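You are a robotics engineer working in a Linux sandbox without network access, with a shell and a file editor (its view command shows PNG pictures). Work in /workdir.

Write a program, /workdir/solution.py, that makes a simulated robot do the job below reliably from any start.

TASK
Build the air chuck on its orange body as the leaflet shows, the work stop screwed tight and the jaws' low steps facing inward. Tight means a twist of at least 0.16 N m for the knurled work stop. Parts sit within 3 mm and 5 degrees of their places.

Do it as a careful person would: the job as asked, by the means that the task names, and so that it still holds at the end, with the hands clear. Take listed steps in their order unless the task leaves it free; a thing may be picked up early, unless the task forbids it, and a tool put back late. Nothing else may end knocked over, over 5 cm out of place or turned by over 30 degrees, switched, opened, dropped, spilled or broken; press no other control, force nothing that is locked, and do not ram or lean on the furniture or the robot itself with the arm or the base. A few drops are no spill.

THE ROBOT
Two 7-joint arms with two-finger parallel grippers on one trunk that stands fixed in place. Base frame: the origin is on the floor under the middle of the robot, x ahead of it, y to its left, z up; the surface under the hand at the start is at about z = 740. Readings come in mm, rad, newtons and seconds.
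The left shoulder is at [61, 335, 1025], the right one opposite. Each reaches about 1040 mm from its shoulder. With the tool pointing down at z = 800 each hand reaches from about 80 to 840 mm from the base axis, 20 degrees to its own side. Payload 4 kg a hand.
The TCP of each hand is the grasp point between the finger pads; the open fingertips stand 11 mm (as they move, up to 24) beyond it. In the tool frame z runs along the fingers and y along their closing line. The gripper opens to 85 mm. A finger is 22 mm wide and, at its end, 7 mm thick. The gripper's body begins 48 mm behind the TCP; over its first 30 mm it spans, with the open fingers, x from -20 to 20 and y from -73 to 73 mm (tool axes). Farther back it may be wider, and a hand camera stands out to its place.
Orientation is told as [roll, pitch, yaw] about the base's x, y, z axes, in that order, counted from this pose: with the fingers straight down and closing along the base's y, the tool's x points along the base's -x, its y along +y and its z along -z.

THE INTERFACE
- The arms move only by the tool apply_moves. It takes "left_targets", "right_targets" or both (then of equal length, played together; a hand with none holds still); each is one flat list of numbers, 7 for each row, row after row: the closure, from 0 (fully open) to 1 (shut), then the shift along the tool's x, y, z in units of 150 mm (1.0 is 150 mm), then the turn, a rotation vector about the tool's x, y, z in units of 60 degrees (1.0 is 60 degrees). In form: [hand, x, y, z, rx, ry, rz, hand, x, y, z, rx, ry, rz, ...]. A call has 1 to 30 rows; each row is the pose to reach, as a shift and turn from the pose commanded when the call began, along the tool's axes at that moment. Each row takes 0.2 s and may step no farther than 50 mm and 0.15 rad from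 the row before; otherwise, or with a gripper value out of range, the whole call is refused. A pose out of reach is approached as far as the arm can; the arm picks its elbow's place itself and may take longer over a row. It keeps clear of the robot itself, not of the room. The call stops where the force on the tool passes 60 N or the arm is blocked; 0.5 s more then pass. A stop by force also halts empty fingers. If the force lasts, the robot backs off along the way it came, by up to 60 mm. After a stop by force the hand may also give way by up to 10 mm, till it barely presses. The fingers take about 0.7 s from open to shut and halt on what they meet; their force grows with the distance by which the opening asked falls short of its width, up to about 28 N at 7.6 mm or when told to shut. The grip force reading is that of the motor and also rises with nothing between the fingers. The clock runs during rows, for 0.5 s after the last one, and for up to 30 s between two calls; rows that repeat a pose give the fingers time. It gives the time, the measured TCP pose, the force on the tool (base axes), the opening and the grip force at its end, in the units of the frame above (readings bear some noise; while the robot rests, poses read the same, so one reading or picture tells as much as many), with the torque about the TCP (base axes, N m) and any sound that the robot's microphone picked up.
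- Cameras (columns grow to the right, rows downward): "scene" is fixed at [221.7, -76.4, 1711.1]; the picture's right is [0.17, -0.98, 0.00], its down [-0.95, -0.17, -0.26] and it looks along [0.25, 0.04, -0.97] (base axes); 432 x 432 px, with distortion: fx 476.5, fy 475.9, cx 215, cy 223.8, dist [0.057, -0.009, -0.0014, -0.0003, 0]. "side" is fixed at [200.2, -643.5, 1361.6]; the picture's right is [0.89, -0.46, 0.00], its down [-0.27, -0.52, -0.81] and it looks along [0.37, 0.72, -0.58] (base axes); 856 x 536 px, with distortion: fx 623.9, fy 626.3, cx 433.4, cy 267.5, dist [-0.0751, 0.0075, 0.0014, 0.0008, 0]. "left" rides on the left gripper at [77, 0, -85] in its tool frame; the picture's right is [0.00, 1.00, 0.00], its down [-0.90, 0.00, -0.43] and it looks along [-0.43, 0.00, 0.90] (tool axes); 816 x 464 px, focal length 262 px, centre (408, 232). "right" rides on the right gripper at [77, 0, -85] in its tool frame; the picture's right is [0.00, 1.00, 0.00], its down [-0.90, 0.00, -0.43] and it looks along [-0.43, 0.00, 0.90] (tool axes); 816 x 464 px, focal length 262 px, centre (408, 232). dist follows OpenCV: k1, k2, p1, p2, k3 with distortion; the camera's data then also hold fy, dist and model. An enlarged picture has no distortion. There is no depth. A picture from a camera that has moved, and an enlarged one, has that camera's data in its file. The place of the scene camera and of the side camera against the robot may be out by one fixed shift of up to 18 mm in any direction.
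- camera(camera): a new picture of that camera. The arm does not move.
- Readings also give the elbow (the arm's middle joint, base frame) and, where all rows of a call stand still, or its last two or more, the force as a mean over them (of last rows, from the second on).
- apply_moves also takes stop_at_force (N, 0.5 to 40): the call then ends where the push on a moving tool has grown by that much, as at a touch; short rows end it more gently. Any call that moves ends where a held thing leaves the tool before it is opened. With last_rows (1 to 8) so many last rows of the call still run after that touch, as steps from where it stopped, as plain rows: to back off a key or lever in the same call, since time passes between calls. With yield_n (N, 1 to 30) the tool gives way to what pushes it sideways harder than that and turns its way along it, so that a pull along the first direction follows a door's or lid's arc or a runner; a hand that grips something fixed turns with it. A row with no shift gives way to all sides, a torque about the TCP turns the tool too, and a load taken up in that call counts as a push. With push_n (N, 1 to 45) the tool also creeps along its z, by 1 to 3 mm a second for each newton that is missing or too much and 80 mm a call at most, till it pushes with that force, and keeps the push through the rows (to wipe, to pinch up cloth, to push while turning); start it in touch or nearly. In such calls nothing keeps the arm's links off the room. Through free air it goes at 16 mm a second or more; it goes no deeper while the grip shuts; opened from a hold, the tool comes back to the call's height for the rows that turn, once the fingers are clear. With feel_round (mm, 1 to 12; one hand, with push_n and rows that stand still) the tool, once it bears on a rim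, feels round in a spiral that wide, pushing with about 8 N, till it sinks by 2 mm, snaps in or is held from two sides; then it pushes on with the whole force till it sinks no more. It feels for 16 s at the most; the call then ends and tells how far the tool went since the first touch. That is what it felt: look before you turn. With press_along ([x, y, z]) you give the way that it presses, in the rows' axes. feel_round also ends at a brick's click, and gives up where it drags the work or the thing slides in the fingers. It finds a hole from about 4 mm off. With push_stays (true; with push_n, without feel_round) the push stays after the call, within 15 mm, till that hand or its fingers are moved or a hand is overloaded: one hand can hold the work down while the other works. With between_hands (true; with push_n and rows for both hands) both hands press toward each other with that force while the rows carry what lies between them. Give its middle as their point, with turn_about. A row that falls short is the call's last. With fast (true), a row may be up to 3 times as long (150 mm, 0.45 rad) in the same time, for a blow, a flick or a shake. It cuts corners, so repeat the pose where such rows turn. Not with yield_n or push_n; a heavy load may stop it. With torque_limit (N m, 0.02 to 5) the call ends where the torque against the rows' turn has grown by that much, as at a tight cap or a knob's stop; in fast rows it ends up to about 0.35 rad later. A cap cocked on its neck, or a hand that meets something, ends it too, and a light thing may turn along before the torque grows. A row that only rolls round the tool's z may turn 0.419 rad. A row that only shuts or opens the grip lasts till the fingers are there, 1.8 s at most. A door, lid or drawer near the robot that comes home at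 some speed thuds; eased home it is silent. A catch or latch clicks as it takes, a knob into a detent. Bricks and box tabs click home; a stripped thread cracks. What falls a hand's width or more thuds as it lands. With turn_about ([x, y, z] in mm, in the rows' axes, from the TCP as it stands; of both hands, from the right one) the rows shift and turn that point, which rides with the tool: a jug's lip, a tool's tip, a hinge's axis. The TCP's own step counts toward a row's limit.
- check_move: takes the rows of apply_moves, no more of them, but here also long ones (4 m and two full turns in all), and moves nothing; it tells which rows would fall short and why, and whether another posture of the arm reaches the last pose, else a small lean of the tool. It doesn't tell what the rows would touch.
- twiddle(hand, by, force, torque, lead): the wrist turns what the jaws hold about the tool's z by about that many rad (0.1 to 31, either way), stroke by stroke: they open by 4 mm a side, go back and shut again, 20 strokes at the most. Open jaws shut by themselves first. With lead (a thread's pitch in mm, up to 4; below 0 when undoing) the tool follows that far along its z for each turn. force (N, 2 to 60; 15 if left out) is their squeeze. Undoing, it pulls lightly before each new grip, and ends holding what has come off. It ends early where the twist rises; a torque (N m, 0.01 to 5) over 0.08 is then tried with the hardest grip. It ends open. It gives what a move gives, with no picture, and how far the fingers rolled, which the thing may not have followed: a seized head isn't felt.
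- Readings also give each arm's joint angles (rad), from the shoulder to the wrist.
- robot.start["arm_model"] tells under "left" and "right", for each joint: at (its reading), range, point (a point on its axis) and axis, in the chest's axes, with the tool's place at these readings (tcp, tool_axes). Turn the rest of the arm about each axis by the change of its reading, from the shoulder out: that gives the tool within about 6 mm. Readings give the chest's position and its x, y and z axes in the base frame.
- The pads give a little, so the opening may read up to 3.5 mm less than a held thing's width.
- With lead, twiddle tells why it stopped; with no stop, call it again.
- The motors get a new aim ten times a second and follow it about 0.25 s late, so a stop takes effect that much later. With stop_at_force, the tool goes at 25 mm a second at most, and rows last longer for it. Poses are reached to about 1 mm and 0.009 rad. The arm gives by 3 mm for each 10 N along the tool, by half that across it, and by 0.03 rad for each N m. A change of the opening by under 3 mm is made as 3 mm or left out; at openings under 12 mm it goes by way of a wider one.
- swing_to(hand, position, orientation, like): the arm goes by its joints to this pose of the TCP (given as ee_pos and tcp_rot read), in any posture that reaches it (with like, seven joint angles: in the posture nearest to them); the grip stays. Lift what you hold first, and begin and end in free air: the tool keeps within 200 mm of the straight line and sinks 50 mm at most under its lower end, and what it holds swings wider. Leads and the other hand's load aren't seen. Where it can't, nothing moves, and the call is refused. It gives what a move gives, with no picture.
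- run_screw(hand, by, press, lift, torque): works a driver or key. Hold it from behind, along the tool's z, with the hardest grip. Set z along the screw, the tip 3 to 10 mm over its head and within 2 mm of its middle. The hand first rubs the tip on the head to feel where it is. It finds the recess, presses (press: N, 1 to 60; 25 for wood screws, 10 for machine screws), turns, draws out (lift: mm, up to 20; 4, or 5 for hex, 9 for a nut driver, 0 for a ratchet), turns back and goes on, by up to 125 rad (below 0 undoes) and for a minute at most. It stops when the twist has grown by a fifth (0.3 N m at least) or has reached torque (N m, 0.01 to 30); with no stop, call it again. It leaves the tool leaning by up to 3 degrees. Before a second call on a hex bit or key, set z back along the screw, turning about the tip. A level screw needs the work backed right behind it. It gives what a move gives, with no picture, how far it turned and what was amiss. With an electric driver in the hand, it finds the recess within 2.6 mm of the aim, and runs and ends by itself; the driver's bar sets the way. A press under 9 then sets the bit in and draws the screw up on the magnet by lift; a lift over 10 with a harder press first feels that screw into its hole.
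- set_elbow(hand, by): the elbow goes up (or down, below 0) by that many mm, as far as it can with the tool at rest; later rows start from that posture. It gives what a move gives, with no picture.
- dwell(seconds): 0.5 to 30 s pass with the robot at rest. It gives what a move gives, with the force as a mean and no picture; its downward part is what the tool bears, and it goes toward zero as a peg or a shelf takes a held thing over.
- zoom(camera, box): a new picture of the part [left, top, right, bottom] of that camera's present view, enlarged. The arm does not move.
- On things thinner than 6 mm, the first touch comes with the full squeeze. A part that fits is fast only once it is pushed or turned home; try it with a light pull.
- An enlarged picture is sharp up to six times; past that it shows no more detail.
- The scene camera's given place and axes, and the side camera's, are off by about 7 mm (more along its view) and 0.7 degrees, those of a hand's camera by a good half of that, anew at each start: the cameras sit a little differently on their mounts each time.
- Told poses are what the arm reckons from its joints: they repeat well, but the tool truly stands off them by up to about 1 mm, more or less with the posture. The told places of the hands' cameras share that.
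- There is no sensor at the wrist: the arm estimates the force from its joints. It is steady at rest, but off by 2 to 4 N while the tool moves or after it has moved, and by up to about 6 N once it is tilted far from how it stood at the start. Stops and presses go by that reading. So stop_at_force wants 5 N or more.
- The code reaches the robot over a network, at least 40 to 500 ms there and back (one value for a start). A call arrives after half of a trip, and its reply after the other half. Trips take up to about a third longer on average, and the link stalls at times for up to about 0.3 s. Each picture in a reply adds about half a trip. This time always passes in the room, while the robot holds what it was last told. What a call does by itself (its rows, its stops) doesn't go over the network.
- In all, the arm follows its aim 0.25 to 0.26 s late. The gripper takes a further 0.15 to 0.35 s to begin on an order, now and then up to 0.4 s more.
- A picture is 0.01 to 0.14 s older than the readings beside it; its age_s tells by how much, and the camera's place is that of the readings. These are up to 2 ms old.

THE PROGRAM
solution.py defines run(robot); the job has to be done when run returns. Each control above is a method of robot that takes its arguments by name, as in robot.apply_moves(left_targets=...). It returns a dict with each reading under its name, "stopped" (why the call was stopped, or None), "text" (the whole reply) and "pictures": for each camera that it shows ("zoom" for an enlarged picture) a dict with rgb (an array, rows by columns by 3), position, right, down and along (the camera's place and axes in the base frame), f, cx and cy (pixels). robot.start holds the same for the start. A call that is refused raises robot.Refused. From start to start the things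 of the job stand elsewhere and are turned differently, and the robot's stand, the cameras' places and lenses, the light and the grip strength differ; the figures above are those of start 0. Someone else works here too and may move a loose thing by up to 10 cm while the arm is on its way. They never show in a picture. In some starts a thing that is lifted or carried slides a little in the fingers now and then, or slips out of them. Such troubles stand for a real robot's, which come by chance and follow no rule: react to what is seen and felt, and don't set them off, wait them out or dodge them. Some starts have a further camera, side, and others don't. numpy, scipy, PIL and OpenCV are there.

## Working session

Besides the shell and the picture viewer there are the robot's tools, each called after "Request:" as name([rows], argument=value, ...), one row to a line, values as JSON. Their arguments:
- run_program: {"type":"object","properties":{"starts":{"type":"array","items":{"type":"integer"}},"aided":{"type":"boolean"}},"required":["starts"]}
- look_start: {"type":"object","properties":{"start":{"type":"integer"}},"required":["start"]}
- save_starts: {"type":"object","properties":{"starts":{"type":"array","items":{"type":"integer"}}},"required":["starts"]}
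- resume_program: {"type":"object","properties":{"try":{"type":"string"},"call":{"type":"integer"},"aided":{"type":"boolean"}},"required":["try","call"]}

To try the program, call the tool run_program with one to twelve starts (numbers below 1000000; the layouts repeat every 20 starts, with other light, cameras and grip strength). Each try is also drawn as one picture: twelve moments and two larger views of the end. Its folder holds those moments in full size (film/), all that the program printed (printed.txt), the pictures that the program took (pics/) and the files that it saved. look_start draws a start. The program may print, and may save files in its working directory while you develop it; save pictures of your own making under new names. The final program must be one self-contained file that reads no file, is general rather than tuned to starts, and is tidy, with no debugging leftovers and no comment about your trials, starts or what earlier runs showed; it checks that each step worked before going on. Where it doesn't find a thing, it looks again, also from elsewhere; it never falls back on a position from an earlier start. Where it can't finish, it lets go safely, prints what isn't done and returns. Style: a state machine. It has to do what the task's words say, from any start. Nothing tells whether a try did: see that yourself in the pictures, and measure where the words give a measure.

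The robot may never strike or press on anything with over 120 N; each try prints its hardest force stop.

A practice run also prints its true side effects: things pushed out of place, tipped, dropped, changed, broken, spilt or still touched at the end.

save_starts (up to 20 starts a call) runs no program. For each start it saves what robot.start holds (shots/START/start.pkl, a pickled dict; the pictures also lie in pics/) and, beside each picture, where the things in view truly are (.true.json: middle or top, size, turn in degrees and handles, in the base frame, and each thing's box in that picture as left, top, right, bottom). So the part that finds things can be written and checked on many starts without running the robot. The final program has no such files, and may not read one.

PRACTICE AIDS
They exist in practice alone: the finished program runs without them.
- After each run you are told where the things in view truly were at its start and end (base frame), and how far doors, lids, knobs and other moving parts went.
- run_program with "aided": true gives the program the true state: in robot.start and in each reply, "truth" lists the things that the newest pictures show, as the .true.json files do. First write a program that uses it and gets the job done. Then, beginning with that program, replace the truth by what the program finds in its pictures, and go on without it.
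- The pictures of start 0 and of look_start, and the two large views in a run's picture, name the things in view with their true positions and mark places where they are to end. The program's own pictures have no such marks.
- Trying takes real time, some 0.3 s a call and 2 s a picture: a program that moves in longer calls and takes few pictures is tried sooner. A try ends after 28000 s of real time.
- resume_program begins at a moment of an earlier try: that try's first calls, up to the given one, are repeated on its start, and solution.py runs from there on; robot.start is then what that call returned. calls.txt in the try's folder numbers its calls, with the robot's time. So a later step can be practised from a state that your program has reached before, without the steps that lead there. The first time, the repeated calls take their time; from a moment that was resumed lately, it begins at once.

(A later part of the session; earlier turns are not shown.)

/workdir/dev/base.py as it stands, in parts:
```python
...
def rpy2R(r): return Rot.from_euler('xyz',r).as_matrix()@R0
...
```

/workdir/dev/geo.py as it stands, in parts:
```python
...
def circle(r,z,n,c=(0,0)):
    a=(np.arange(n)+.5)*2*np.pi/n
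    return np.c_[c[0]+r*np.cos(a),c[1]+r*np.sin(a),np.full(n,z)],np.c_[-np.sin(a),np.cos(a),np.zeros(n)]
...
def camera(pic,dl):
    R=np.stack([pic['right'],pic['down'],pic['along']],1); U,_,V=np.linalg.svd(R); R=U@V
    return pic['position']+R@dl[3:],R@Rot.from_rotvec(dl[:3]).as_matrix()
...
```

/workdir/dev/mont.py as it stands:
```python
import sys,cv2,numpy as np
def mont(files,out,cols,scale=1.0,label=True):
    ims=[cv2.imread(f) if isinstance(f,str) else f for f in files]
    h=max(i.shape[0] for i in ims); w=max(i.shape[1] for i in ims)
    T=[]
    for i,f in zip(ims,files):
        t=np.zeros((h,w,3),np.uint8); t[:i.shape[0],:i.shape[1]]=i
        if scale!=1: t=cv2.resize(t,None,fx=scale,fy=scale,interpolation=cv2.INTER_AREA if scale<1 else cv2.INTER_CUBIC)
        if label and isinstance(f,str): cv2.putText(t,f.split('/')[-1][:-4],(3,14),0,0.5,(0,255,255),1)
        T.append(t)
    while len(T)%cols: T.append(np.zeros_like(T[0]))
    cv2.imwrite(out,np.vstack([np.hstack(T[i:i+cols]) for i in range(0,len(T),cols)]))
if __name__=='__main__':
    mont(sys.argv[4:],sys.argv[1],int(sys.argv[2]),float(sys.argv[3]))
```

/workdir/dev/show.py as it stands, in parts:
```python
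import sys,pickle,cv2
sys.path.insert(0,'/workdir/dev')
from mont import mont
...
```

View /workdir/tmp/m.png

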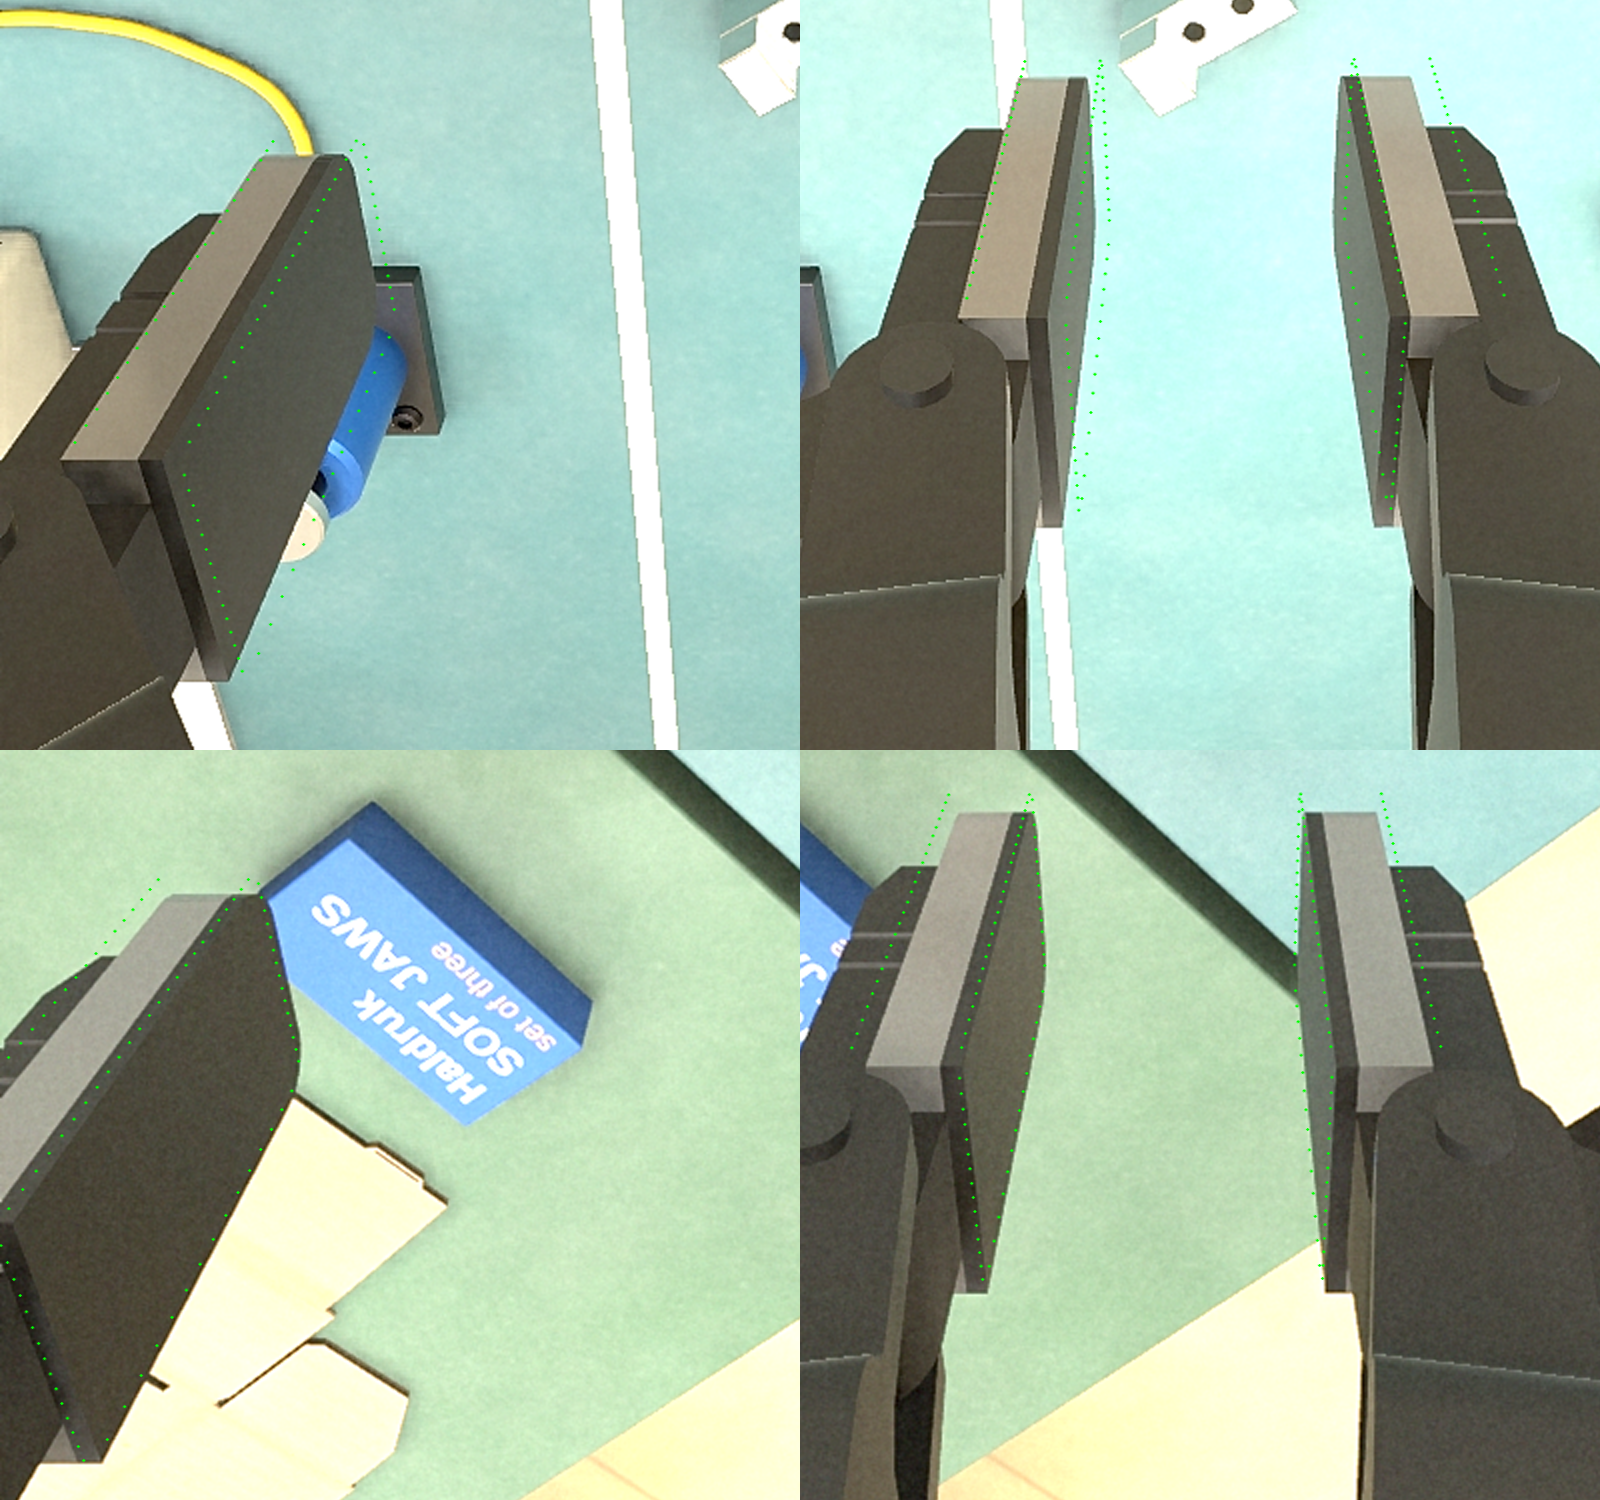

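```bash
cd /workdir; cat > dev/t3.py <<'EOF'
import sys,pickle; sys.path.insert(0,'dev')
from geo import *; from mont import mont; from base import rpy2R
np.set_printoptions(precision=2,suppress=True,linewidth=200)
L=pickle.load(open('runs/005_start0/log.pkl','rb'))
for i,l in enumerate(L):
    R=rpy2R(l['rot']); c=camera(l['zoom'],np.zeros(6))
    if i%2==0: print(i,l['hand'],np.array(l['pos']),l['rot'],'base diff',c[0]-l['pos']-R@[77,0,-85.2],l['zoom']['age_s'])
for s in range(20):
    d=pickle.load(open(f'shots/{s}/start.pkl','rb'))
    print(s,[d['pictures'][h]['position']-d[h+'_ee_pos']-rpy2R(d[h+'_tcp_rot'])@[77,0,-85.2] for h in ('left','right')],[np.array(d['arm_model'][h]['tcp'])+d['chest position']-d[h+'_ee_pos'] for h in ('left','right')])
EOF
python3 dev/t3.py
```

```text
0 left [596.5  25.1 901.1] [0.002, 0.202, 0.004] base diff [-0.46  0.    0.28] 0.033
2 left [518.7  25.  893.7] [-0.001, 0.0, -0.003] base diff [-0.5   0.38  0.2 ] 0.03
4 left [537.2   7.2 894. ] [-0.002, 0.002, 1.599] base diff [-0.6   0.2   0.35] 0.048
6 left [554.6  25.2 893.7] [-0.002, -0.005, 3.138] base diff [-0.82  0.05 -0.11] 0.037
8 left [536.9  42.6 893.4] [0.003, 0.005, -1.585] base diff [-0.63  0.13  0.32] 0.038
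10 left [608.1 252.5 847.3] [-0.003, 0.002, -2.281] base diff [-0.79  0.21 -0.05] 0.019
12 left [629.5 221.6 840.5] [-0.003, -0.297, 2.403] base diff [-0.81  0.35  0.46] 0.044
14 left [578.7 216.8 841.1] [0.002, -0.3, 0.902] base diff [-0.31  0.37  0.06] 0.045
16 left [552.2 246.3 834.6] [0.005, -0.448, 0.0] base diff [-0.19  0.03  0.16] 0.026
18 left [436.8 233.  838.7] [0.002, 0.197, -0.002] base diff [-0.47 -0.15  0.18] 0.049
20 left [373.5 233.  833.4] [0.0, 0.0, -0.002] base diff [-0.4   0.15  0.  ] 0.039
22 left [379.5 228.1 833.8] [-0.002, 0.002, 1.597] base diff [-0.84  0.11  0.15] 0.044
24 left [383.8 233.6 833.5] [0.0, 0.0, 3.138] base diff [-0.7  -0.02  0.1 ] 0.03
26 left [378.3 238.1 833.2] [0.007, -0.003, -1.587] base diff [-0.76  0.05  0.23] 0.045
28 left [450.5 300.1 949.6] [0.0, 0.003, 2.4] base diff [-0.89  0.44 -0.13] 0.035
30 left [450.5 300.1 949.6] [0.0, 0.003, 2.4] base diff [-0.89  0.44 -0.13] 0.034
32 right [596.4  25.3 901.6] [0.004, 0.199, 0.0] base diff [ 0.34 -1.16  0.66] 0.038
34 right [518.4  25.  892.9] [-0.002, 0.002, 0.004] base diff [ 0.23 -1.26  0.55] 0.041
36 right [537.5  43.1 893. ] [0.0, -0.002, -1.599] base diff [ 0.12 -1.34  0.55] 0.034
38 right [554.9  25.1 894.3] [0.005, 0.0, 3.14] base diff [-0.3 -1.2  0.6] 0.042
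40 right [537.    6.7 894.4] [0.0, 0.002, 1.583] base diff [-0.24 -1.18  0.55] 0.035
42 right [ 482.6 -250.8  857.3] [0.002, 0.005, 2.281] base diff [ 0.05 -1.15  0.72] 0.043
44 right [ 503.7 -219.3  849.9] [0.004, -0.3, -2.403] base diff [ 0.02 -1.63  0.66] 0.042
46 right [ 453.6 -215.4  850. ] [0.0, -0.307, -0.901] base diff [ 0.45 -1.43  0.75] 0.032
48 right [ 426.9 -244.   844.1] [-0.003, -0.449, 0.004] base diff [ 0.25 -0.93  0.67] 0.025
50 right [ 659.4 -169.3  862. ] [-0.007, 0.197, -0.002] base diff [ 0.13 -1.31  0.68] 0.025
52 right [ 591.  -168.7  856.1] [-0.005, 0.002, -0.002] base diff [ 0.03 -1.28  0.65] 0.034
54 right [ 600.8 -160.1  855.9] [0.0, -0.006, -1.603] base diff [ 0.   -1.57  0.56] 0.037
56 right [ 609.2 -169.6  856.6] [0.005, 0.0, -3.141] base diff [-0.1  -0.97  0.6 ] 0.042
58 right [ 600.4 -178.8  856. ] [0.002, 0.005, 1.583] base diff [ 0.3  -0.93  0.32] 0.022
60 right [ 422.4 -107.9  855.7] [0.005, 0.007, 2.281] base diff [-0.14 -1.25  0.86] 0.033
62 right [443.7 -76.3 848.7] [0.002, -0.304, -2.403] base diff [ 0.03 -1.76  0.66] 0.049
64 right [393.6 -72.1 848.8] [0.002, -0.3, -0.901] base diff [ 0.33 -1.3   0.36] 0.028
66 right [ 366.8 -101.2  842.9] [-0.007, -0.449, -0.002] base diff [ 0.55 -1.51  0.57] 0.043
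68 right [ 448.6 -299.6  952.4] [-0.005, -0.004, 0.002] base diff [ 0.54 -1.27  0.61] 0.046
70 right [ 448.6 -299.6  952.4] [-0.005, -0.004, 0.002] base diff [ 0.54 -1.17  0.61] 0.048
72 right [ 448.6 -299.6  952.4] [-0.005, -0.004, 0.002] base diff [ 0.54 -1.17  0.61] 0.041
0 [array([-0.63, -0.22,  0.15]), array([ 0.17, -1.25,  0.25])] [array([0. , 0. , 0.3]), array([-0.1,  0.1,  0.1])]
1 [array([-0.3, -0.1,  0.2]), array([ 1.1 , -0.82,  0.5 ])] [array([ 0.2, -0.2,  0.2]), array([ 0.2, -0.3,  0.2])]
2 [array([ 0.57, -0.2 , -0.15]), array([0.3, 0.7, 0.3])] [array([-0.1,  0.2,  0.2]), array([-0.3,  0. ,  0.3])]
3 [array([0.49, 0.08, 0.28]), array([0.07, 0.9 , 0.35])] [array([ 0. , -0.2,  0.1]), array([-0.1, -0.1, -0.1])]
4 [array([ 0.4 , -0.35,  0.1 ]), array([0.3 , 0.85, 0.3 ])] [array([ 0. , -0.3,  0.1]), array([-0.2, -0.3,  0.1])]
5 [array([0.5 , 0.28, 0.3 ]), array([-1.03,  0.42,  0.75])] [array([ 0.1, -0.3,  0. ]), array([-0.2, -0.4,  0.2])]
6 [array([-0.1 , -0.18,  0.2 ]), array([ 1. , -0.4,  0.2])] [array([ 0.2, -0.2,  0.3]), array([ 0. , -0.1,  0.1])]
7 [array([-0.1 , -0.39,  0.2 ]), array([ 1. , -0.6,  0.3])] [array([0.1, 0.1, 0.1]), array([0. , 0.1, 0. ])]
8 [array([ 0.1 , -0.52,  0.  ]), array([ 1.3 , -0.05,  0.4 ])] [array([-0.1, -0.3,  0.2]), array([-0.1, -0.1,  0.2])]
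9 [array([0.2 , 0.23, 0.2 ]), array([-0.53,  0.18,  0.45])] [array([-0.3,  0. ,  0.2]), array([-0.2,  0. ,  0.2])]
10 [array([ 0.5, -0.1, -0.1]), array([0.5, 1. , 0.3])] [array([0.1, 0.2, 0.1]), array([0.1, 0.1, 0.2])]
11 [array([-0.3,  0.5,  0.1]), array([-0.7 , -0.63,  0.1 ])] [array([-0.1,  0. ,  0. ]), array([-0.2, -0.1, -0.2])]
12 [array([-0.16, -0.15,  0.07]), array([ 0.77, -0.25,  0.15])] [array([ 0.2, -0.1,  0. ]), array([-0.2,  0. , -0.2])]
13 [array([0.4, 0.3, 0.1]), array([-0.87,  0.58,  0.15])] [array([-0.3,  0. , -0. ]), array([-0.2,  0. , -0. ])]
14 [array([ 0.77, -0.37,  0.15]), array([0.67, 1.  , 0.55])] [array([ 0.1,  0.1, -0.1]), array([-0.1,  0.1,  0. ])]
15 [array([-0.2 ,  0.18,  0.1 ]), array([-0.3 , -0.75,  0.2 ])] [array([ 0. , -0.3,  0.1]), array([ 0. , -0.2, -0.1])]
16 [array([ 0.5 , -0.43,  0.1 ]), array([0.8 , 0.92, 0.6 ])] [array([ 0.2, -0.5, -0.1]), array([ 0.1, -0.4,  0. ])]
17 [array([0. , 0.7, 0.5]), array([-0.7, -0.4,  0.5])] [array([0. , 0.2, 0.1]), array([0.1, 0.2, 0. ])]
18 [array([-0.1,  0.4,  0. ]), array([-0.4 , -0.68,  0.1 ])] [array([ 0.2, -0.3, -0.2]), array([ 0.1, -0.3, -0.4])]
19 [array([0.7, 0.2, 0.2]), array([-0.03,  1.05,  0.55])] [array([0. , 0.1, 0. ]), array([ 0. , -0.1,  0. ])]
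```

```bash
mkdir -p /workdir/src; cd /workdir; cat > src/a_head.py <<'EOF'
"""Builds the air chuck: piston, master jaws, cover, work stop, top jaws.

Every part is found by fitting its edge model to pictures of the hand cameras, measured again
between the fingers, set down under a force limit and checked in its place.  Lengths are in mm,
angles in rad, and a pose is a 4 x 4 matrix in the base frame.
"""
from dataclasses import dataclass

import cv2
import numpy as np
from scipy.optimize import least_squares
from scipy.spatial.transform import Rotation

TAU = 2 * np.pi


# ------------------------------------------------------------------------------------- poses

def pose(position=(0, 0, 0), turn=(0, 0, 0)):
    """Pose from a position and a rotation vector."""
    result = np.eye(4)
    result[:3, :3] = Rotation.from_rotvec(turn).as_matrix()
    result[:3, 3] = position
    return result


def upright(x, y, z, yaw=0.0):
    return pose((x, y, z), (0, 0, yaw))


def inverse(frame):
    return np.linalg.inv(frame)


def apply(frame, points):
    return np.asarray(points, float) @ frame[:3, :3].T + frame[:3, 3]


def shifted(frame, by):
    return pose(by) @ frame


def turn_of(frame):
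    return Rotation.from_matrix(frame[:3, :3]).as_rotvec()


def yaw_of(frame):
    """Twist about the vertical of a roughly upright pose."""
    return np.arctan2(frame[1, 0] - frame[0, 1], frame[0, 0] + frame[1, 1])


def tilt_of(frame):
    return np.arccos(np.clip(frame[2, 2], -1, 1))


def wrap(angle, period=TAU):
    return (angle + period / 2) % period - period / 2


def norm(vector):
    return float(np.linalg.norm(vector))


def unit(vectors):
    return vectors / np.maximum(np.linalg.norm(vectors, axis=-1, keepdims=True), 1e-9)


EOF
cat > src/b_shapes.py <<'EOF'
# ------------------------------------------------------------------------------------ shapes

def segment(start, end, spacing):
    """Points along a straight edge, each followed by its tangent."""
    start, end = np.array(start, float), np.array(end, float)
    count = max(2, int(norm(end - start) / spacing))
    points = start + np.outer(np.arange(1, count + 1) / (count + 1), end - start)
    return np.hstack([points, np.tile(unit(end - start), (count, 1))])


@dataclass
class Prism:
    """An upright box (half sizes hx, hy) or cylinder (radius hx), or a hole of that form."""
    z0: float
    z1: float
    hx: float
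    hy: float = None
    x: float = 0.0
    y: float = 0.0
    top: float = 0.0        # chamfers
    bottom: float = 0.0
    hole: bool = False
    turn: float = 0.0       # about the shape's axis

    def __post_init__(self):
        self.frame = upright(0, 0, 0, self.turn) @ pose((self.x, self.y, 0))
        self.unframe = inverse(self.frame)

    def distance(self, points):
        """Signed distance, negative inside."""
        x, y, z = np.moveaxis(apply(self.unframe, points), -1, 0)
        if self.hy is None:
            side = np.hypot(x, y) - self.hx
        else:
            side = np.maximum(abs(x) - self.hx, abs(y) - self.hy)
        bevel = np.maximum(0, np.maximum(z - self.z1 + self.top, self.z0 + self.bottom - z))
        if self.hole:
            return np.maximum(side - bevel, np.maximum(z - self.z1 - 0.5, self.z0 - z - self.bottom))
        return np.maximum(side + bevel, np.maximum(z - self.z1, self.z0 - z))

    def placed(self, edges):
        return np.hstack([apply(self.frame, edges[:, :3]), edges[:, 3:] @ self.frame[:3, :3].T])

    def outline(self, grow, z, spacing):
        hx = self.hx + grow
        if self.hy is None:
            angle = np.linspace(0, TAU, max(16, int(TAU * hx / spacing)), endpoint=False)
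            cos, sin = np.cos(angle), np.sin(angle)
            return self.placed(np.c_[hx * cos, hx * sin, z + 0 * cos, -sin, cos, 0 * cos])
        hy = self.hy + grow
        corners = [(hx, hy, z), (-hx, hy, z), (-hx, -hy, z), (hx, -hy, z)]
        return self.placed(np.vstack([segment(corners[i - 1], corners[i], spacing) for i in range(4)]))

    def rims(self, spacing):
        sign = 1 if self.hole else -1
        levels = {(0, self.z1 - self.top), (sign * self.top, self.z1),
                  (0, self.z0 + self.bottom), (sign * self.bottom, self.z0)}
        return np.vstack([self.outline(grow, z, spacing) for grow, z in sorted(levels)])

    def sides(self, eye, spacing):
        """The upright edges of a box, or the outline of a cylinder as seen from the eye."""
        if self.hy is None:
            ex, ey, _ = apply(self.unframe, eye)
            half = np.arccos(min(1, self.hx / max(np.hypot(ex, ey), 1e-6)))
            angles = np.arctan2(ey, ex) + np.array([-half, half])
            feet = self.hx * np.c_[np.cos(angles), np.sin(angles)]
        else:
            feet = [(i * self.hx, j * self.hy) for i in (-1, 1) for j in (-1, 1)]
        return self.placed(np.vstack([segment((*foot, self.z0 + self.bottom), (*foot, self.z1 - self.top), spacing)
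                                      for foot in feet]))

    def hides(self, points, eye, margin):
        """Which points have this prism, grown sideways by the margin, between them and the eye."""
        start = apply(self.unframe, points)
        way = apply(self.unframe, eye) - start
        way[abs(way) < 1e-9] = 1e-9
        slabs = [(2, self.z0, self.z1)]
        near, far = np.zeros(len(start)), np.ones(len(start))
        if self.hy is None:
            length = (way[:, :2] ** 2).sum(1)
            middle = -(start[:, :2] * way[:, :2]).sum(1) / length
            square = middle ** 2 - ((start[:, :2] ** 2).sum(1) - (self.hx + margin) ** 2) / length
            half = np.sqrt(np.maximum(square, 0))
            near, far = np.maximum(near, middle - half), np.minimum(far, middle + half)
        else:
            slabs += [(0, -self.hx - margin, self.hx + margin), (1, -self.hy - margin, self.hy + margin)]
        for axis, low, high in slabs:
            a, b = (low - start[:, axis]) / way[:, axis], (high - start[:, axis]) / way[:, axis]
            near, far = np.maximum(near, np.minimum(a, b)), np.minimum(far, np.maximum(a, b))
        return (far - near) * np.linalg.norm(way, axis=1) > 1.2


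class Shape:
    """A thing made of prisms, with the edges that a camera sees on it."""
    SIGHT = np.r_[0.4, 0.8, 1.3, np.arange(2, 12, 1.0), np.arange(12, 70, 2.0)]

    def __init__(self, name, prisms, period=TAU, spacing=1.3, lines=()):
        self.name, self.period, self.spacing = name, period, spacing     # period 0: round
        self.solids = [prism for prism in prisms if not prism.hole]
        self.holes = [prism for prism in prisms if prism.hole]
        rims = np.vstack([prism.rims(spacing) for prism in prisms] + list(lines))
        self.rims = rims[self.on_an_edge(rims[:, :3])]
        self.height = max(prism.z1 for prism in self.solids)
        self.middle = np.array([0, 0, self.height / 2])
        self.radius = np.linalg.norm(self.rims[:, :3] - self.middle, axis=1).max()

    def distance(self, points):
        result = np.min([prism.distance(points) for prism in self.solids], axis=0)
        for hole in self.holes:
            result = np.maximum(result, -hole.distance(points))
        return result

    def on_an_edge(self, points):
        """Leaves out the rims that lie buried where two prisms meet."""
        around = points[:, None] + 0.15 * np.vstack([np.eye(3), -np.eye(3)])
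        distance = self.distance(around)
        return (distance.max(1) > 0.05) & (distance.min(1) < 0.05)

    def edges(self, eye, thin=1):
        """Points and tangents of the edges that the shape does not hide from the eye itself."""
        edges = np.vstack([self.rims] + [prism.sides(eye, self.spacing) for prism in self.solids])[::thin]
        sight = edges[:, None, :3] + unit(eye - edges[:, :3])[:, None] * self.SIGHT[:, None]
        return edges[self.distance(sight).min(1) > -0.06]


def threefold(**prism):
    return [Prism(turn=k * TAU / 3, **prism) for k in range(3)]


JAW_CIRCLE = 37.9           # radius of the middles of the pockets
BODY = Shape("orange body", [
    Prism(0, 10.15, 70.85), Prism(10.15, 46, 57.77, top=0.8), Prism(46, 77.25, 4.08, top=1.05),
    Prism(30.05, 46, 15.9, top=0.85, hole=True),
    *threefold(z0=30.1, z1=46, hx=15.94, hy=10.26, x=JAW_CIRCLE, top=0.87, hole=True)], TAU / 3, 2.6)
PISTON = Shape("piston", [
    Prism(0, 15.85, 15.58, top=0.4, bottom=0.85), Prism(15.85, 37, 9.99, top=0.4),
    Prism(0, 37, 4.33, top=0.4, bottom=0.8, hole=True)], 0,
    lines=[Prism(0, 0, 15.58).outline(0, z, 1.3) for z in (6.5, 9.4)])
MASTER_JAW = Shape("master jaw", [
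    Prism(0, 15.63, 15.59, 10, top=0.4, bottom=0.8), Prism(15.63, 30, 12, 7, top=0.8),
    *[Prism(30, 38, 2.51, x=x, top=0.9) for x in (-7, 7)]], np.pi)
COVER = Shape("cover", [
    Prism(0, 5.1, 57.85, top=0.4, bottom=0.4), Prism(5.1, 24, 16.9, top=0.4),
    Prism(0, 24, 10.39, top=0.35, bottom=0.8, hole=True),
    *threefold(z0=0, z1=5.1, hx=12.5, hy=7.52, x=JAW_CIRCLE, top=0.35, bottom=0.8, hole=True)], TAU / 3, 2.2)
WORK_STOP = Shape("work stop", [
    Prism(0, 14, 16, top=0.45, bottom=0.45), Prism(0, 14, 4.32, top=0.42, bottom=0.8, hole=True)], 0)
TOP_JAW = Shape("top jaw", [                     # the high step is toward +x
    Prism(0, 26, 20, 9, top=0.4, bottom=0.8), Prism(26, 40, 5.31, 8.6, x=14.27, top=0.6),
    *[Prism(0, 26, 2.74, x=x, top=0.42, bottom=0.8, hole=True) for x in (-9.98, 4)]])


def tip_reach(opening):
    """How far the fingertips stand beyond the TCP: the fingers swing on 57 mm links."""
    return np.sqrt(57.15 ** 2 - (opening / 2 - 4.9) ** 2) - 33.1


def gripper(opening):
    """The gripper's bulk, in the tool frame."""
    tip, half = tip_reach(opening), opening / 2
    prisms = [Prism(-130, -48, 40, 40)]
    for side in (-1, 1):
        prisms += [Prism(tip - 37.5, tip, 11, 3.5, y=side * (half + 3.5)),
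                   Prism(tip - 40, tip - 7, 8, 6, y=side * (half + 12)),
                   Prism(-70, tip - 42, 20, (76 - half) / 2, y=side * (76 + half) / 2)]
    return Shape("gripper", prisms, spacing=20)


def finger_pads(opening, width=11, length=37.5, gap=0.0, rubber=1.5, thick=6.7, corner=1.2, reach=0.0):
    """The clean edges of the two pads, in the tool frame."""
    tip = tip_reach(opening) + reach
    edges = []
    for side in (-1, 1):
        face, layer, back = (side * (opening / 2 + y) for y in (gap, rubber, thick))
        rear = tip - length
        edges += [segment((width, y, rear), (width, y, tip - 5), 1) for y in (face, layer, back)]
        edges += [segment((width, layer, rear), (width, back, rear), 0.5),
                  segment((width - corner, face, tip - corner), (width - corner, back, tip - corner), 0.5),
                  segment((6, face, tip), (-6, face, tip), 1),
                  segment((-width, face, rear), (-width, face, tip - 5), 1),
                  segment((-width, face, rear), (width, face, rear), 1)]
    return Wire(np.vstack(edges))


class Wire:
    """Edges that are always in sight."""

    def __init__(self, edges):
        self.rims = edges
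        self.middle = edges[:, :3].mean(0)

    def edges(self, eye, thin=1):
        return self.rims[::thin]


EOF
cat > src/c_vision.py <<'EOF'
# ------------------------------------------------------------------------------------ vision

@dataclass
class Fit:
    """A shape at a pose, and the share of its edges that a picture bears out."""
    shape: Shape
    pose: np.ndarray
    score: float = 0.0

    @property
    def middle(self):
        return apply(self.pose, self.shape.middle)


class View:
    """A picture from a known camera pose (x right, y down, z along the view)."""

    def __init__(self, picture, camera, screens=()):
        self.rgb, self.f = picture["rgb"], picture["f"]
        self.centre = np.array([picture["cx"], picture["cy"]]) - 0.5
        self.size = np.array(self.rgb.shape[1::-1])
        self.camera, self.eye = camera, camera[:3, 3]
        self.screens = list(screens)            # things that may hide what is looked for
        self.tones = 16 * np.sqrt(self.rgb.astype(np.float32) + 8)
        self.blurs, self.maps = {}, {}

    def project(self, points):
        local = (points - self.eye) @ self.camera[:3, :3]
        return self.f * local[..., :2] / np.maximum(local[..., 2:], 1) + self.centre

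    def scale(self, point):
        """Pixels for a millimetre at that point."""
        return self.f / max((point - self.eye) @ self.camera[:3, 2], 1)

    def on_level(self, pixels, z):
        """Where the rays of these pixels meet a level plane."""
        flat = (np.asarray(pixels) - self.centre) / self.f
        rays = flat @ self.camera[:3, :2].T + self.camera[:3, 2]
        return self.eye + rays * (z - self.eye[2]) / np.minimum(rays[..., 2:], -1e-3)

    def blurred(self, sigma):
        """The smoothed picture, and the slope that its grain alone gives."""
        if sigma not in self.blurs:
            image = cv2.GaussianBlur(self.tones, (0, 0), sigma)
            grain = np.median(np.linalg.norm(image[::4, 2::4] - image[::4, :-2:4], axis=2)) / 2
            self.blurs[sigma] = image, grain
        return self.blurs[sigma]

    def seen_edges(self, shape, frame, thin=1):
        """World points, pixels and picture normals of the edges in sight, and their share of all."""
        edges = shape.edges(apply(inverse(frame), self.eye), thin)
        points, tangents = apply(frame, edges[:, :3]), edges[:, 3:] @ frame[:3, :3].T
        pixels = self.project(points)
        along = self.project(points + 0.1 * tangents) - pixels
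        length = np.linalg.norm(along, axis=1)
        keep = length > 0.02 * self.scale(points.mean(0))
        total = max(keep.sum(), 1)
        keep &= ((pixels > 3) & (pixels < self.size - 4)).all(1)
        for screen in self.screens:
            undo = inverse(screen.pose)
            local, eye = apply(undo, points), apply(undo, self.eye)
            for prism in screen.shape.solids:
                keep &= ~prism.hides(local, eye, 0.0)
        return points[keep], pixels[keep], unit(along[keep])[:, ::-1] * (-1, 1), keep.sum() / total

    def find_edges(self, pixels, normals, span, sigma):
        """For each pixel, the step along its normal to the likeliest edge, and a weight for it."""
        image, grain = self.blurred(sigma)
        steps = np.arange(-span - 1, span + 1.01, 0.5)
        tangents = normals[:, ::-1] * (1, -1) * max(1.0, sigma)
        profile = 0
        for aside in (-1.5, 0, 1.5):
            where = ((pixels + aside * tangents)[:, None] + normals[:, None] * steps[:, None]).astype(np.float32)
            profile = profile + cv2.remap(image, where[..., 0], where[..., 1], cv2.INTER_LINEAR,
                                          borderMode=cv2.BORDER_REPLICATE) / 3
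        slope = np.linalg.norm(profile[:, 2:] - profile[:, :-2], axis=2)
        before, here, after = slope[:, :-2], slope[:, 1:-1], slope[:, 2:]
        floor = max(2.5 * grain, 0.8 / sigma)
        peaks = (here >= before) & (here > after) & (here > np.maximum(floor, 0.1 * slope.max(1, keepdims=True)))
        merit = peaks * np.sqrt(here) * np.exp(-0.5 * (steps[2:-2] / (0.45 * span)) ** 2)
        best = np.arange(len(pixels)), merit.argmax(1)
        bend = np.minimum(before[best] - 2 * here[best] + after[best], -1e-6)
        step = steps[2:-2][best[1]] + np.clip(0.25 * (before[best] - after[best]) / bend, -0.25, 0.25)
        return step, (merit[best] > 0) * np.minimum(1, here[best] / (3 * floor))

    def refine(self, shape, start, spread, pivot=None, slack=1.5, anchor=None):
        """Fits a shape that is within slack of the start.  The spread tells how far it may be
        turned about, and shifted along, the axes of the pivot from the anchor."""
        anchor = start if anchor is None else anchor
        pivot = pose(apply(anchor, shape.middle)) if pivot is None else pivot
        relative = inverse(pivot) @ start @ inverse(anchor) @ pivot
        change, frame = np.r_[turn_of(relative), relative[:3, 3]], start
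        stiffness = np.diag(1 / np.square(spread))
        scale = self.scale(apply(start, shape.middle))
        widest = max(3.0, slack * scale)
        spans = [max(2.0, widest * 0.68 ** k) for k in range(int(np.log(widest / 2) / 0.38) + 3)]
        for span in spans:
            points, pixels, normals, _ = self.seen_edges(shape, frame, 2 if span > 4 else 1)
            if len(points) < 12:
                return Fit(shape, frame)
            step, weight = self.find_edges(pixels, normals, round(span), max(0.6, round(span / 3) / 2))
            local = (points - self.eye) @ self.camera[:3, :3]
            pull = np.c_[normals, -(normals * local[:, :2]).sum(1) / local[:, 2]] * self.f / local[:, 2:]
            pull = pull @ self.camera[:3, :3].T
            jacobian = np.hstack([np.cross(points - apply(pivot, change[3:]), pull) @ pivot[:3, :3],
                                  pull @ pivot[:3, :3]])
            move = np.zeros(6)
            for tolerance in span * np.array([0.8, 0.5, 0.3, 0.25, 0.25]):
                trust = weight / (1 + ((step - jacobian @ move) / tolerance) ** 2) ** 2 / (4 * tolerance ** 2)
                move = np.linalg.solve(jacobian.T @ (trust[:, None] * jacobian) + stiffness,
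                                       jacobian.T @ (trust * step) - stiffness @ change)
            change = change + move
            frame = pivot @ pose(change[3:], change[:3]) @ inverse(pivot) @ anchor
        return Fit(shape, frame, self.score(shape, frame))

    def score(self, shape, frame):
        """The share of the shape's edges in sight that the picture shows."""
        points, pixels, normals, share = self.seen_edges(shape, frame)
        if len(points) < 12:
            return 0.0
        step, weight = self.find_edges(pixels, normals, 2, 0.6)
        return float(np.mean((abs(step) < 1.0) * np.minimum(1, 2 * weight))) * min(1, share / 0.25)

    def edge_maps(self, shrink):
        """The shrunken picture's edge strength in eight directions."""
        if shrink not in self.maps:
            small = cv2.resize(cv2.GaussianBlur(self.tones, (0, 0), 0.6 * shrink), None, fx=1 / shrink,
                               fy=1 / shrink, interpolation=cv2.INTER_LINEAR)
            dx, dy = cv2.Sobel(small, -1, 1, 0) / 8, cv2.Sobel(small, -1, 0, 1) / 8
            strength = np.sqrt((dx ** 2 + dy ** 2).sum(2)) + 1e-3
            strong = strength / (strength + 5) * strength / cv2.dilate(strength, np.ones((3, 3)))
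            self.maps[shrink] = np.stack([
                cv2.GaussianBlur(strong * (np.linalg.norm(dx * np.cos(a) + dy * np.sin(a), axis=2) / strength) ** 6,
                                 (0, 0), 0.8) for a in np.arange(8) * np.pi / 8])
        return self.maps[shrink]

    def slide(self, shape, frame, reach):
        """Slides a guess over its level, up to reach, to where its edges agree best with the picture."""
        middle = apply(frame, shape.middle)
        scale = self.scale(middle)
        shrink = max(1, round(scale * min(shape.radius / 28, 1.4)))
        maps = self.edge_maps(shrink)
        _, pixels, normals, share = self.seen_edges(shape, frame, 3)
        if share < 0.2:
            return Fit(shape, frame)
        count = int(np.ceil(reach * scale / shrink))
        padded = np.pad(maps, ((0, 0), (count, count), (count, count)))
        windows = np.lib.stride_tricks.sliding_window_view(padded, (2 * count + 1,) * 2, axis=(1, 2))
        cells = np.clip(np.round((pixels + 0.5) / shrink - 0.5).astype(int), 0, np.array(maps.shape[:0:-1]) - 1)
        bins = np.round(np.arctan2(normals[:, 1], normals[:, 0]) / (np.pi / 8)).astype(int) % 8
        votes = windows[bins, cells[:, 1], cells[:, 0]].mean(0)
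        row, column = np.unravel_index(votes.argmax(), votes.shape)
        moved = self.on_level(self.project(middle) + shrink * (np.array([column, row]) - count), middle[2])
        return Fit(shape, shifted(frame, moved - middle), float(votes.max()))

    def search(self, guesses, reach, spread, keep=3):
        """The best fit that grows from any of the guesses."""
        slid = sorted((self.slide(guess.shape, guess.pose, reach) for guess in guesses), key=lambda fit: -fit.score)
        fits = [self.refine(fit.shape, fit.pose, spread, slack=max(2.5, fit.shape.radius / 14)) for fit in slid[:keep]]
        return max(fits, key=lambda fit: fit.score)


EOF
cat > dev/lib.py <<'EOF'
import glob,pickle,sys
exec(compile(''.join(open(f).read() for f in sorted(glob.glob('/workdir/src/*.py'))),'src','exec'))
sys.path.insert(0,'/workdir/dev')
from mont import mont
np.set_printoptions(precision=2,suppress=True,linewidth=200)
def told_cam(pic):
    R=np.stack([pic['right'],pic['down'],pic['along']],1); U,_,V=np.linalg.svd(R); T=np.eye(4); T[:3,:3]=U@V; T[:3,3]=pic['position']; return T
def draw(view,fits,k=1,gamma=.75,crop=None):
    im=cv2.resize((255*(view.rgb[...,::-1]/255.)**gamma).astype(np.uint8),None,fx=k,fy=k,interpolation=cv2.INTER_CUBIC)
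    for j,f in enumerate(fits):
        P,u,n,sh=view.seen_edges(f.shape,f.pose)
        if len(u)==0: continue
        st,w=view.find_edges(u,n,2,.6)
        for (x,y),ok in zip(u,(abs(st)<1)&(w>0)):
            cv2.circle(im,(int(((x+.5)*k-.5)*16),int(((y+.5)*k-.5)*16)),12,(0,255,0) if ok else (255,0,255),-1,cv2.LINE_AA,4)
        cv2.putText(im,f"{getattr(f.shape,'name','')} {f.score:.2f}",(5,45+22*j),0,.7,(0,255,255),2)
    return im
EOF
cat > dev/t4.py <<'EOF'
from lib import *
import time
L=pickle.load(open('runs/005_start0/log.pkl','rb')); x,idx=pickle.load(open('tmp/ba2.pkl','rb'))
SH=dict(body=BODY,piston=PISTON,master=MASTER_JAW,top=TOP_JAW,cover=COVER,stop=WORK_STOP)
ims=[]
for i,l in enumerate(L):
    if l['name']=='fingers': continue
    d=x[idx[l['hand']]]; v=View(l['zoom'],told_cam(l['zoom'])@pose(d[3:],d[:3])); sh=SH[l['name']]; p=x[idx['p'+l['name']]]
    t=time.time()
    yaws=np.arange(0,sh.period,.2) if sh.period else [0]
    f=v.search([Fit(sh,upright(p[0]+5,p[1]-4,741,a)) for a in yaws],12,[.01,.01,.3,10,10,2])
    print(i,l['name'],'%.2f'%f.score,f.pose[:3,3]-p[:3],'%.2f %.2f'%(np.degrees(wrap(yaw_of(f.pose)-p[3],sh.period or 1e-9)),np.degrees(tilt_of(f.pose))),'%.2fs'%(time.time()-t),'grain %.2f'%v.blurred(.6)[1])
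    if i in (2,12,23,44,52,60): ims.append(draw(v,[f]))
mont(ims,'tmp/m.png',2,1)
EOF
PYTHONPATH=dev python3 dev/t4.py
```

```text
Traceback (most recent call last):
  File "/workdir/dev/t4.py", line 1, in <module>
    from lib import *
  File "/workdir/dev/lib.py", line 2, in <module>
    exec(compile(''.join(open(f).read() for f in sorted(glob.glob('/workdir/src/*.py'))),'src','exec'))
    ~~~~^^^^^^^^^^^^^^^^^^^^^^^^^^^^^^^^^^^^^^^^^^^^^^^^^^^^^^^^^^^^^^^^^^^^^^^^^^^^^^^^^^^^^^^^^^^^^^^
  File "src", line 9, in <module>
ModuleNotFoundError: No module named 'cv2'
```

```bash
cd /workdir; python3 dev/t4.py
```

```text
0 body 0.92 [0.41 0.08 0.77] 0.02 0.14 0.34s grain 0.78
1 body 0.92 [ 0.47 -0.14  0.62] 0.00 0.17 0.30s grain 1.02
2 body 0.96 [0.28 0.04 0.7 ] -0.00 0.15 0.33s grain 0.96
3 body 0.92 [ 0.25 -0.22  0.36] -0.02 0.16 0.34s grain 1.00
4 body 0.92 [ 0.12 -0.12  0.83] 0.02 0.12 0.38s grain 0.95
5 body 0.93 [0.27 0.42 0.7 ] -0.01 0.19 0.39s grain 0.97
6 body 0.94 [ 0.44 -0.29  0.56] 0.01 0.19 0.40s grain 0.86
7 body 0.95 [ 0.17 -0.12  0.93] 0.01 0.20 0.37s grain 0.93
8 body 0.94 [ 0.24 -0.06  0.88] -0.04 0.20 0.36s grain 0.97
9 cover 0.79 [ 0.03 -0.26  0.74] -0.07 0.20 0.35s grain 0.84
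10 cover 0.79 [0.02 0.01 0.66] -0.02 0.17 0.35s grain 0.85
11 cover 0.75 [ 0.36 -0.32  0.85] -0.01 0.17 0.36s grain 0.80
12 cover 0.83 [ 0.04 -0.04  0.93] -0.03 0.12 0.35s grain 0.75
13 cover 0.80 [ 0.11 -0.28  0.89] 0.03 0.05 0.34s grain 0.84
14 cover 0.82 [ 0.12 -0.29  0.65] 0.02 0.11 0.37s grain 0.80
15 cover 0.79 [-0.22 -0.22  0.68] -0.03 0.15 0.37s grain 0.76
16 cover 0.84 [ 0.61 -0.29  0.86] 0.01 0.19 0.39s grain 0.79
17 cover 0.67 [-0.06  0.04  0.79] 0.03 0.11 0.39s grain 0.76
18 stop 0.84 [-0.04  0.19  0.7 ] 0.00 0.08 0.07s grain 0.68
19 stop 0.85 [ 0.29 -0.11  0.53] -0.00 0.08 0.06s grain 0.75
20 stop 0.85 [0.01 0.31 0.25] -0.00 0.01 0.07s grain 0.75
21 stop 0.89 [-0.03 -0.01  0.04] -0.00 0.14 0.08s grain 0.77
22 stop 0.81 [-0.03 -0.34  0.48] -0.00 0.16 0.07s grain 0.73
23 stop 0.88 [-0.32  0.19  0.15] -0.00 0.16 0.07s grain 0.78
24 stop 0.83 [ 0.17 -0.17  0.31] 0.00 0.16 0.08s grain 0.76
25 stop 0.84 [ 0.1  -0.    0.62] 0.00 0.09 0.08s grain 0.73
26 stop 0.83 [-0.09  0.01  0.62] -0.00 0.16 0.07s grain 0.74
32 body 0.93 [-0.32 -0.2   0.89] 0.01 0.07 0.42s grain 0.54
33 body 0.93 [-0.08 -0.67  0.5 ] 0.04 0.05 0.37s grain 0.70
34 body 0.96 [-0.3  -0.34  0.61] 0.00 0.06 0.34s grain 0.66
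35 body 0.93 [-0.05 -0.45  0.69] -0.01 0.06 0.32s grain 0.73
36 body 0.96 [-0.22 -0.35  0.65] -0.00 0.06 0.34s grain 0.72
37 body 0.94 [-0.31 -0.31  0.68] -0.05 0.01 0.33s grain 0.72
38 body 0.95 [-0.19 -0.41  0.71] 0.01 0.05 0.34s grain 0.61
39 body 0.95 [-0.23 -0.3   0.67] -0.02 0.04 0.34s grain 0.65
40 body 0.94 [-0.34 -0.68  0.44] -0.00 0.02 0.34s grain 0.70
41 top 0.87 [ 0.11 -0.08  0.45] -0.01 0.01 0.22s grain 0.56
42 top 0.90 [-0.12 -0.18  0.52] -0.02 0.05 0.21s grain 0.54
43 top 0.90 [ 0.16 -0.11  0.38] 0.00 0.07 0.23s grain 0.52
44 top 0.92 [-0.21 -0.35  0.62] -0.00 0.06 0.22s grain 0.52
45 top 0.86 [0.05 0.05 0.48] -0.00 0.11 0.23s grain 0.55
46 top 0.96 [ 0.2  -0.29  0.56] 0.02 0.06 0.22s grain 0.53
47 top 0.91 [0.04 0.16 0.29] 0.03 0.05 0.23s grain 0.54
48 top 0.96 [0.   0.03 0.43] 0.02 0.05 0.24s grain 0.52
49 top 0.98 [-0.32  0.12  0.64] 0.04 0.13 0.21s grain 0.51
50 master 1.00 [-0.1   0.02  0.61] -0.00 0.08 0.19s grain 0.51
51 master 0.96 [ 0.23 -0.1   0.28] 0.01 0.08 0.19s grain 0.52
52 master 0.98 [-0.08  0.1   0.42] 0.01 0.07 0.17s grain 0.52
53 master 0.95 [ 0.15 -0.27  0.45] 0.01 0.06 0.17s grain 0.52
54 master 0.99 [ 0.01 -0.06  0.45] 0.01 0.05 0.16s grain 0.54
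55 master 0.97 [-0.24 -0.04  0.73] -0.00 0.06 0.17s grain 0.55
56 master 0.99 [-0.11  0.08  0.48] -0.01 0.04 0.16s grain 0.56
57 master 0.99 [0.01 0.01 0.51] -0.01 0.07 0.17s grain 0.55
58 master 0.91 [ 0.14 -0.19  0.28] -0.05 0.05 0.17s grain 0.55
59 piston 0.95 [-0.11  0.1   0.38] 0.00 0.02 0.07s grain 0.55
60 piston 0.95 [-0.14 -0.13  0.58] -0.00 0.05 0.07s grain 0.54
61 piston 0.95 [-0.09 -0.05  0.37] 0.00 0.05 0.07s grain 0.56
62 piston 0.97 [-0.19 -0.28  0.62] -0.00 0.06 0.07s grain 0.54
63 piston 0.95 [-0.04 -0.08  0.68] -0.00 0.08 0.07s grain 0.52
64 piston 0.96 [ 0.16 -0.18  0.31] 0.00 0.06 0.07s grain 0.53
65 piston 0.94 [-0.04 -0.08  0.12] -0.00 0.05 0.07s grain 0.53
66 piston 0.98 [ 0.42 -0.2   0.29] -0.00 0.02 0.07s grain 0.54
67 piston 1.00 [-0.04  0.13  0.5 ] 0.00 0.07 0.07s grain 0.51
```

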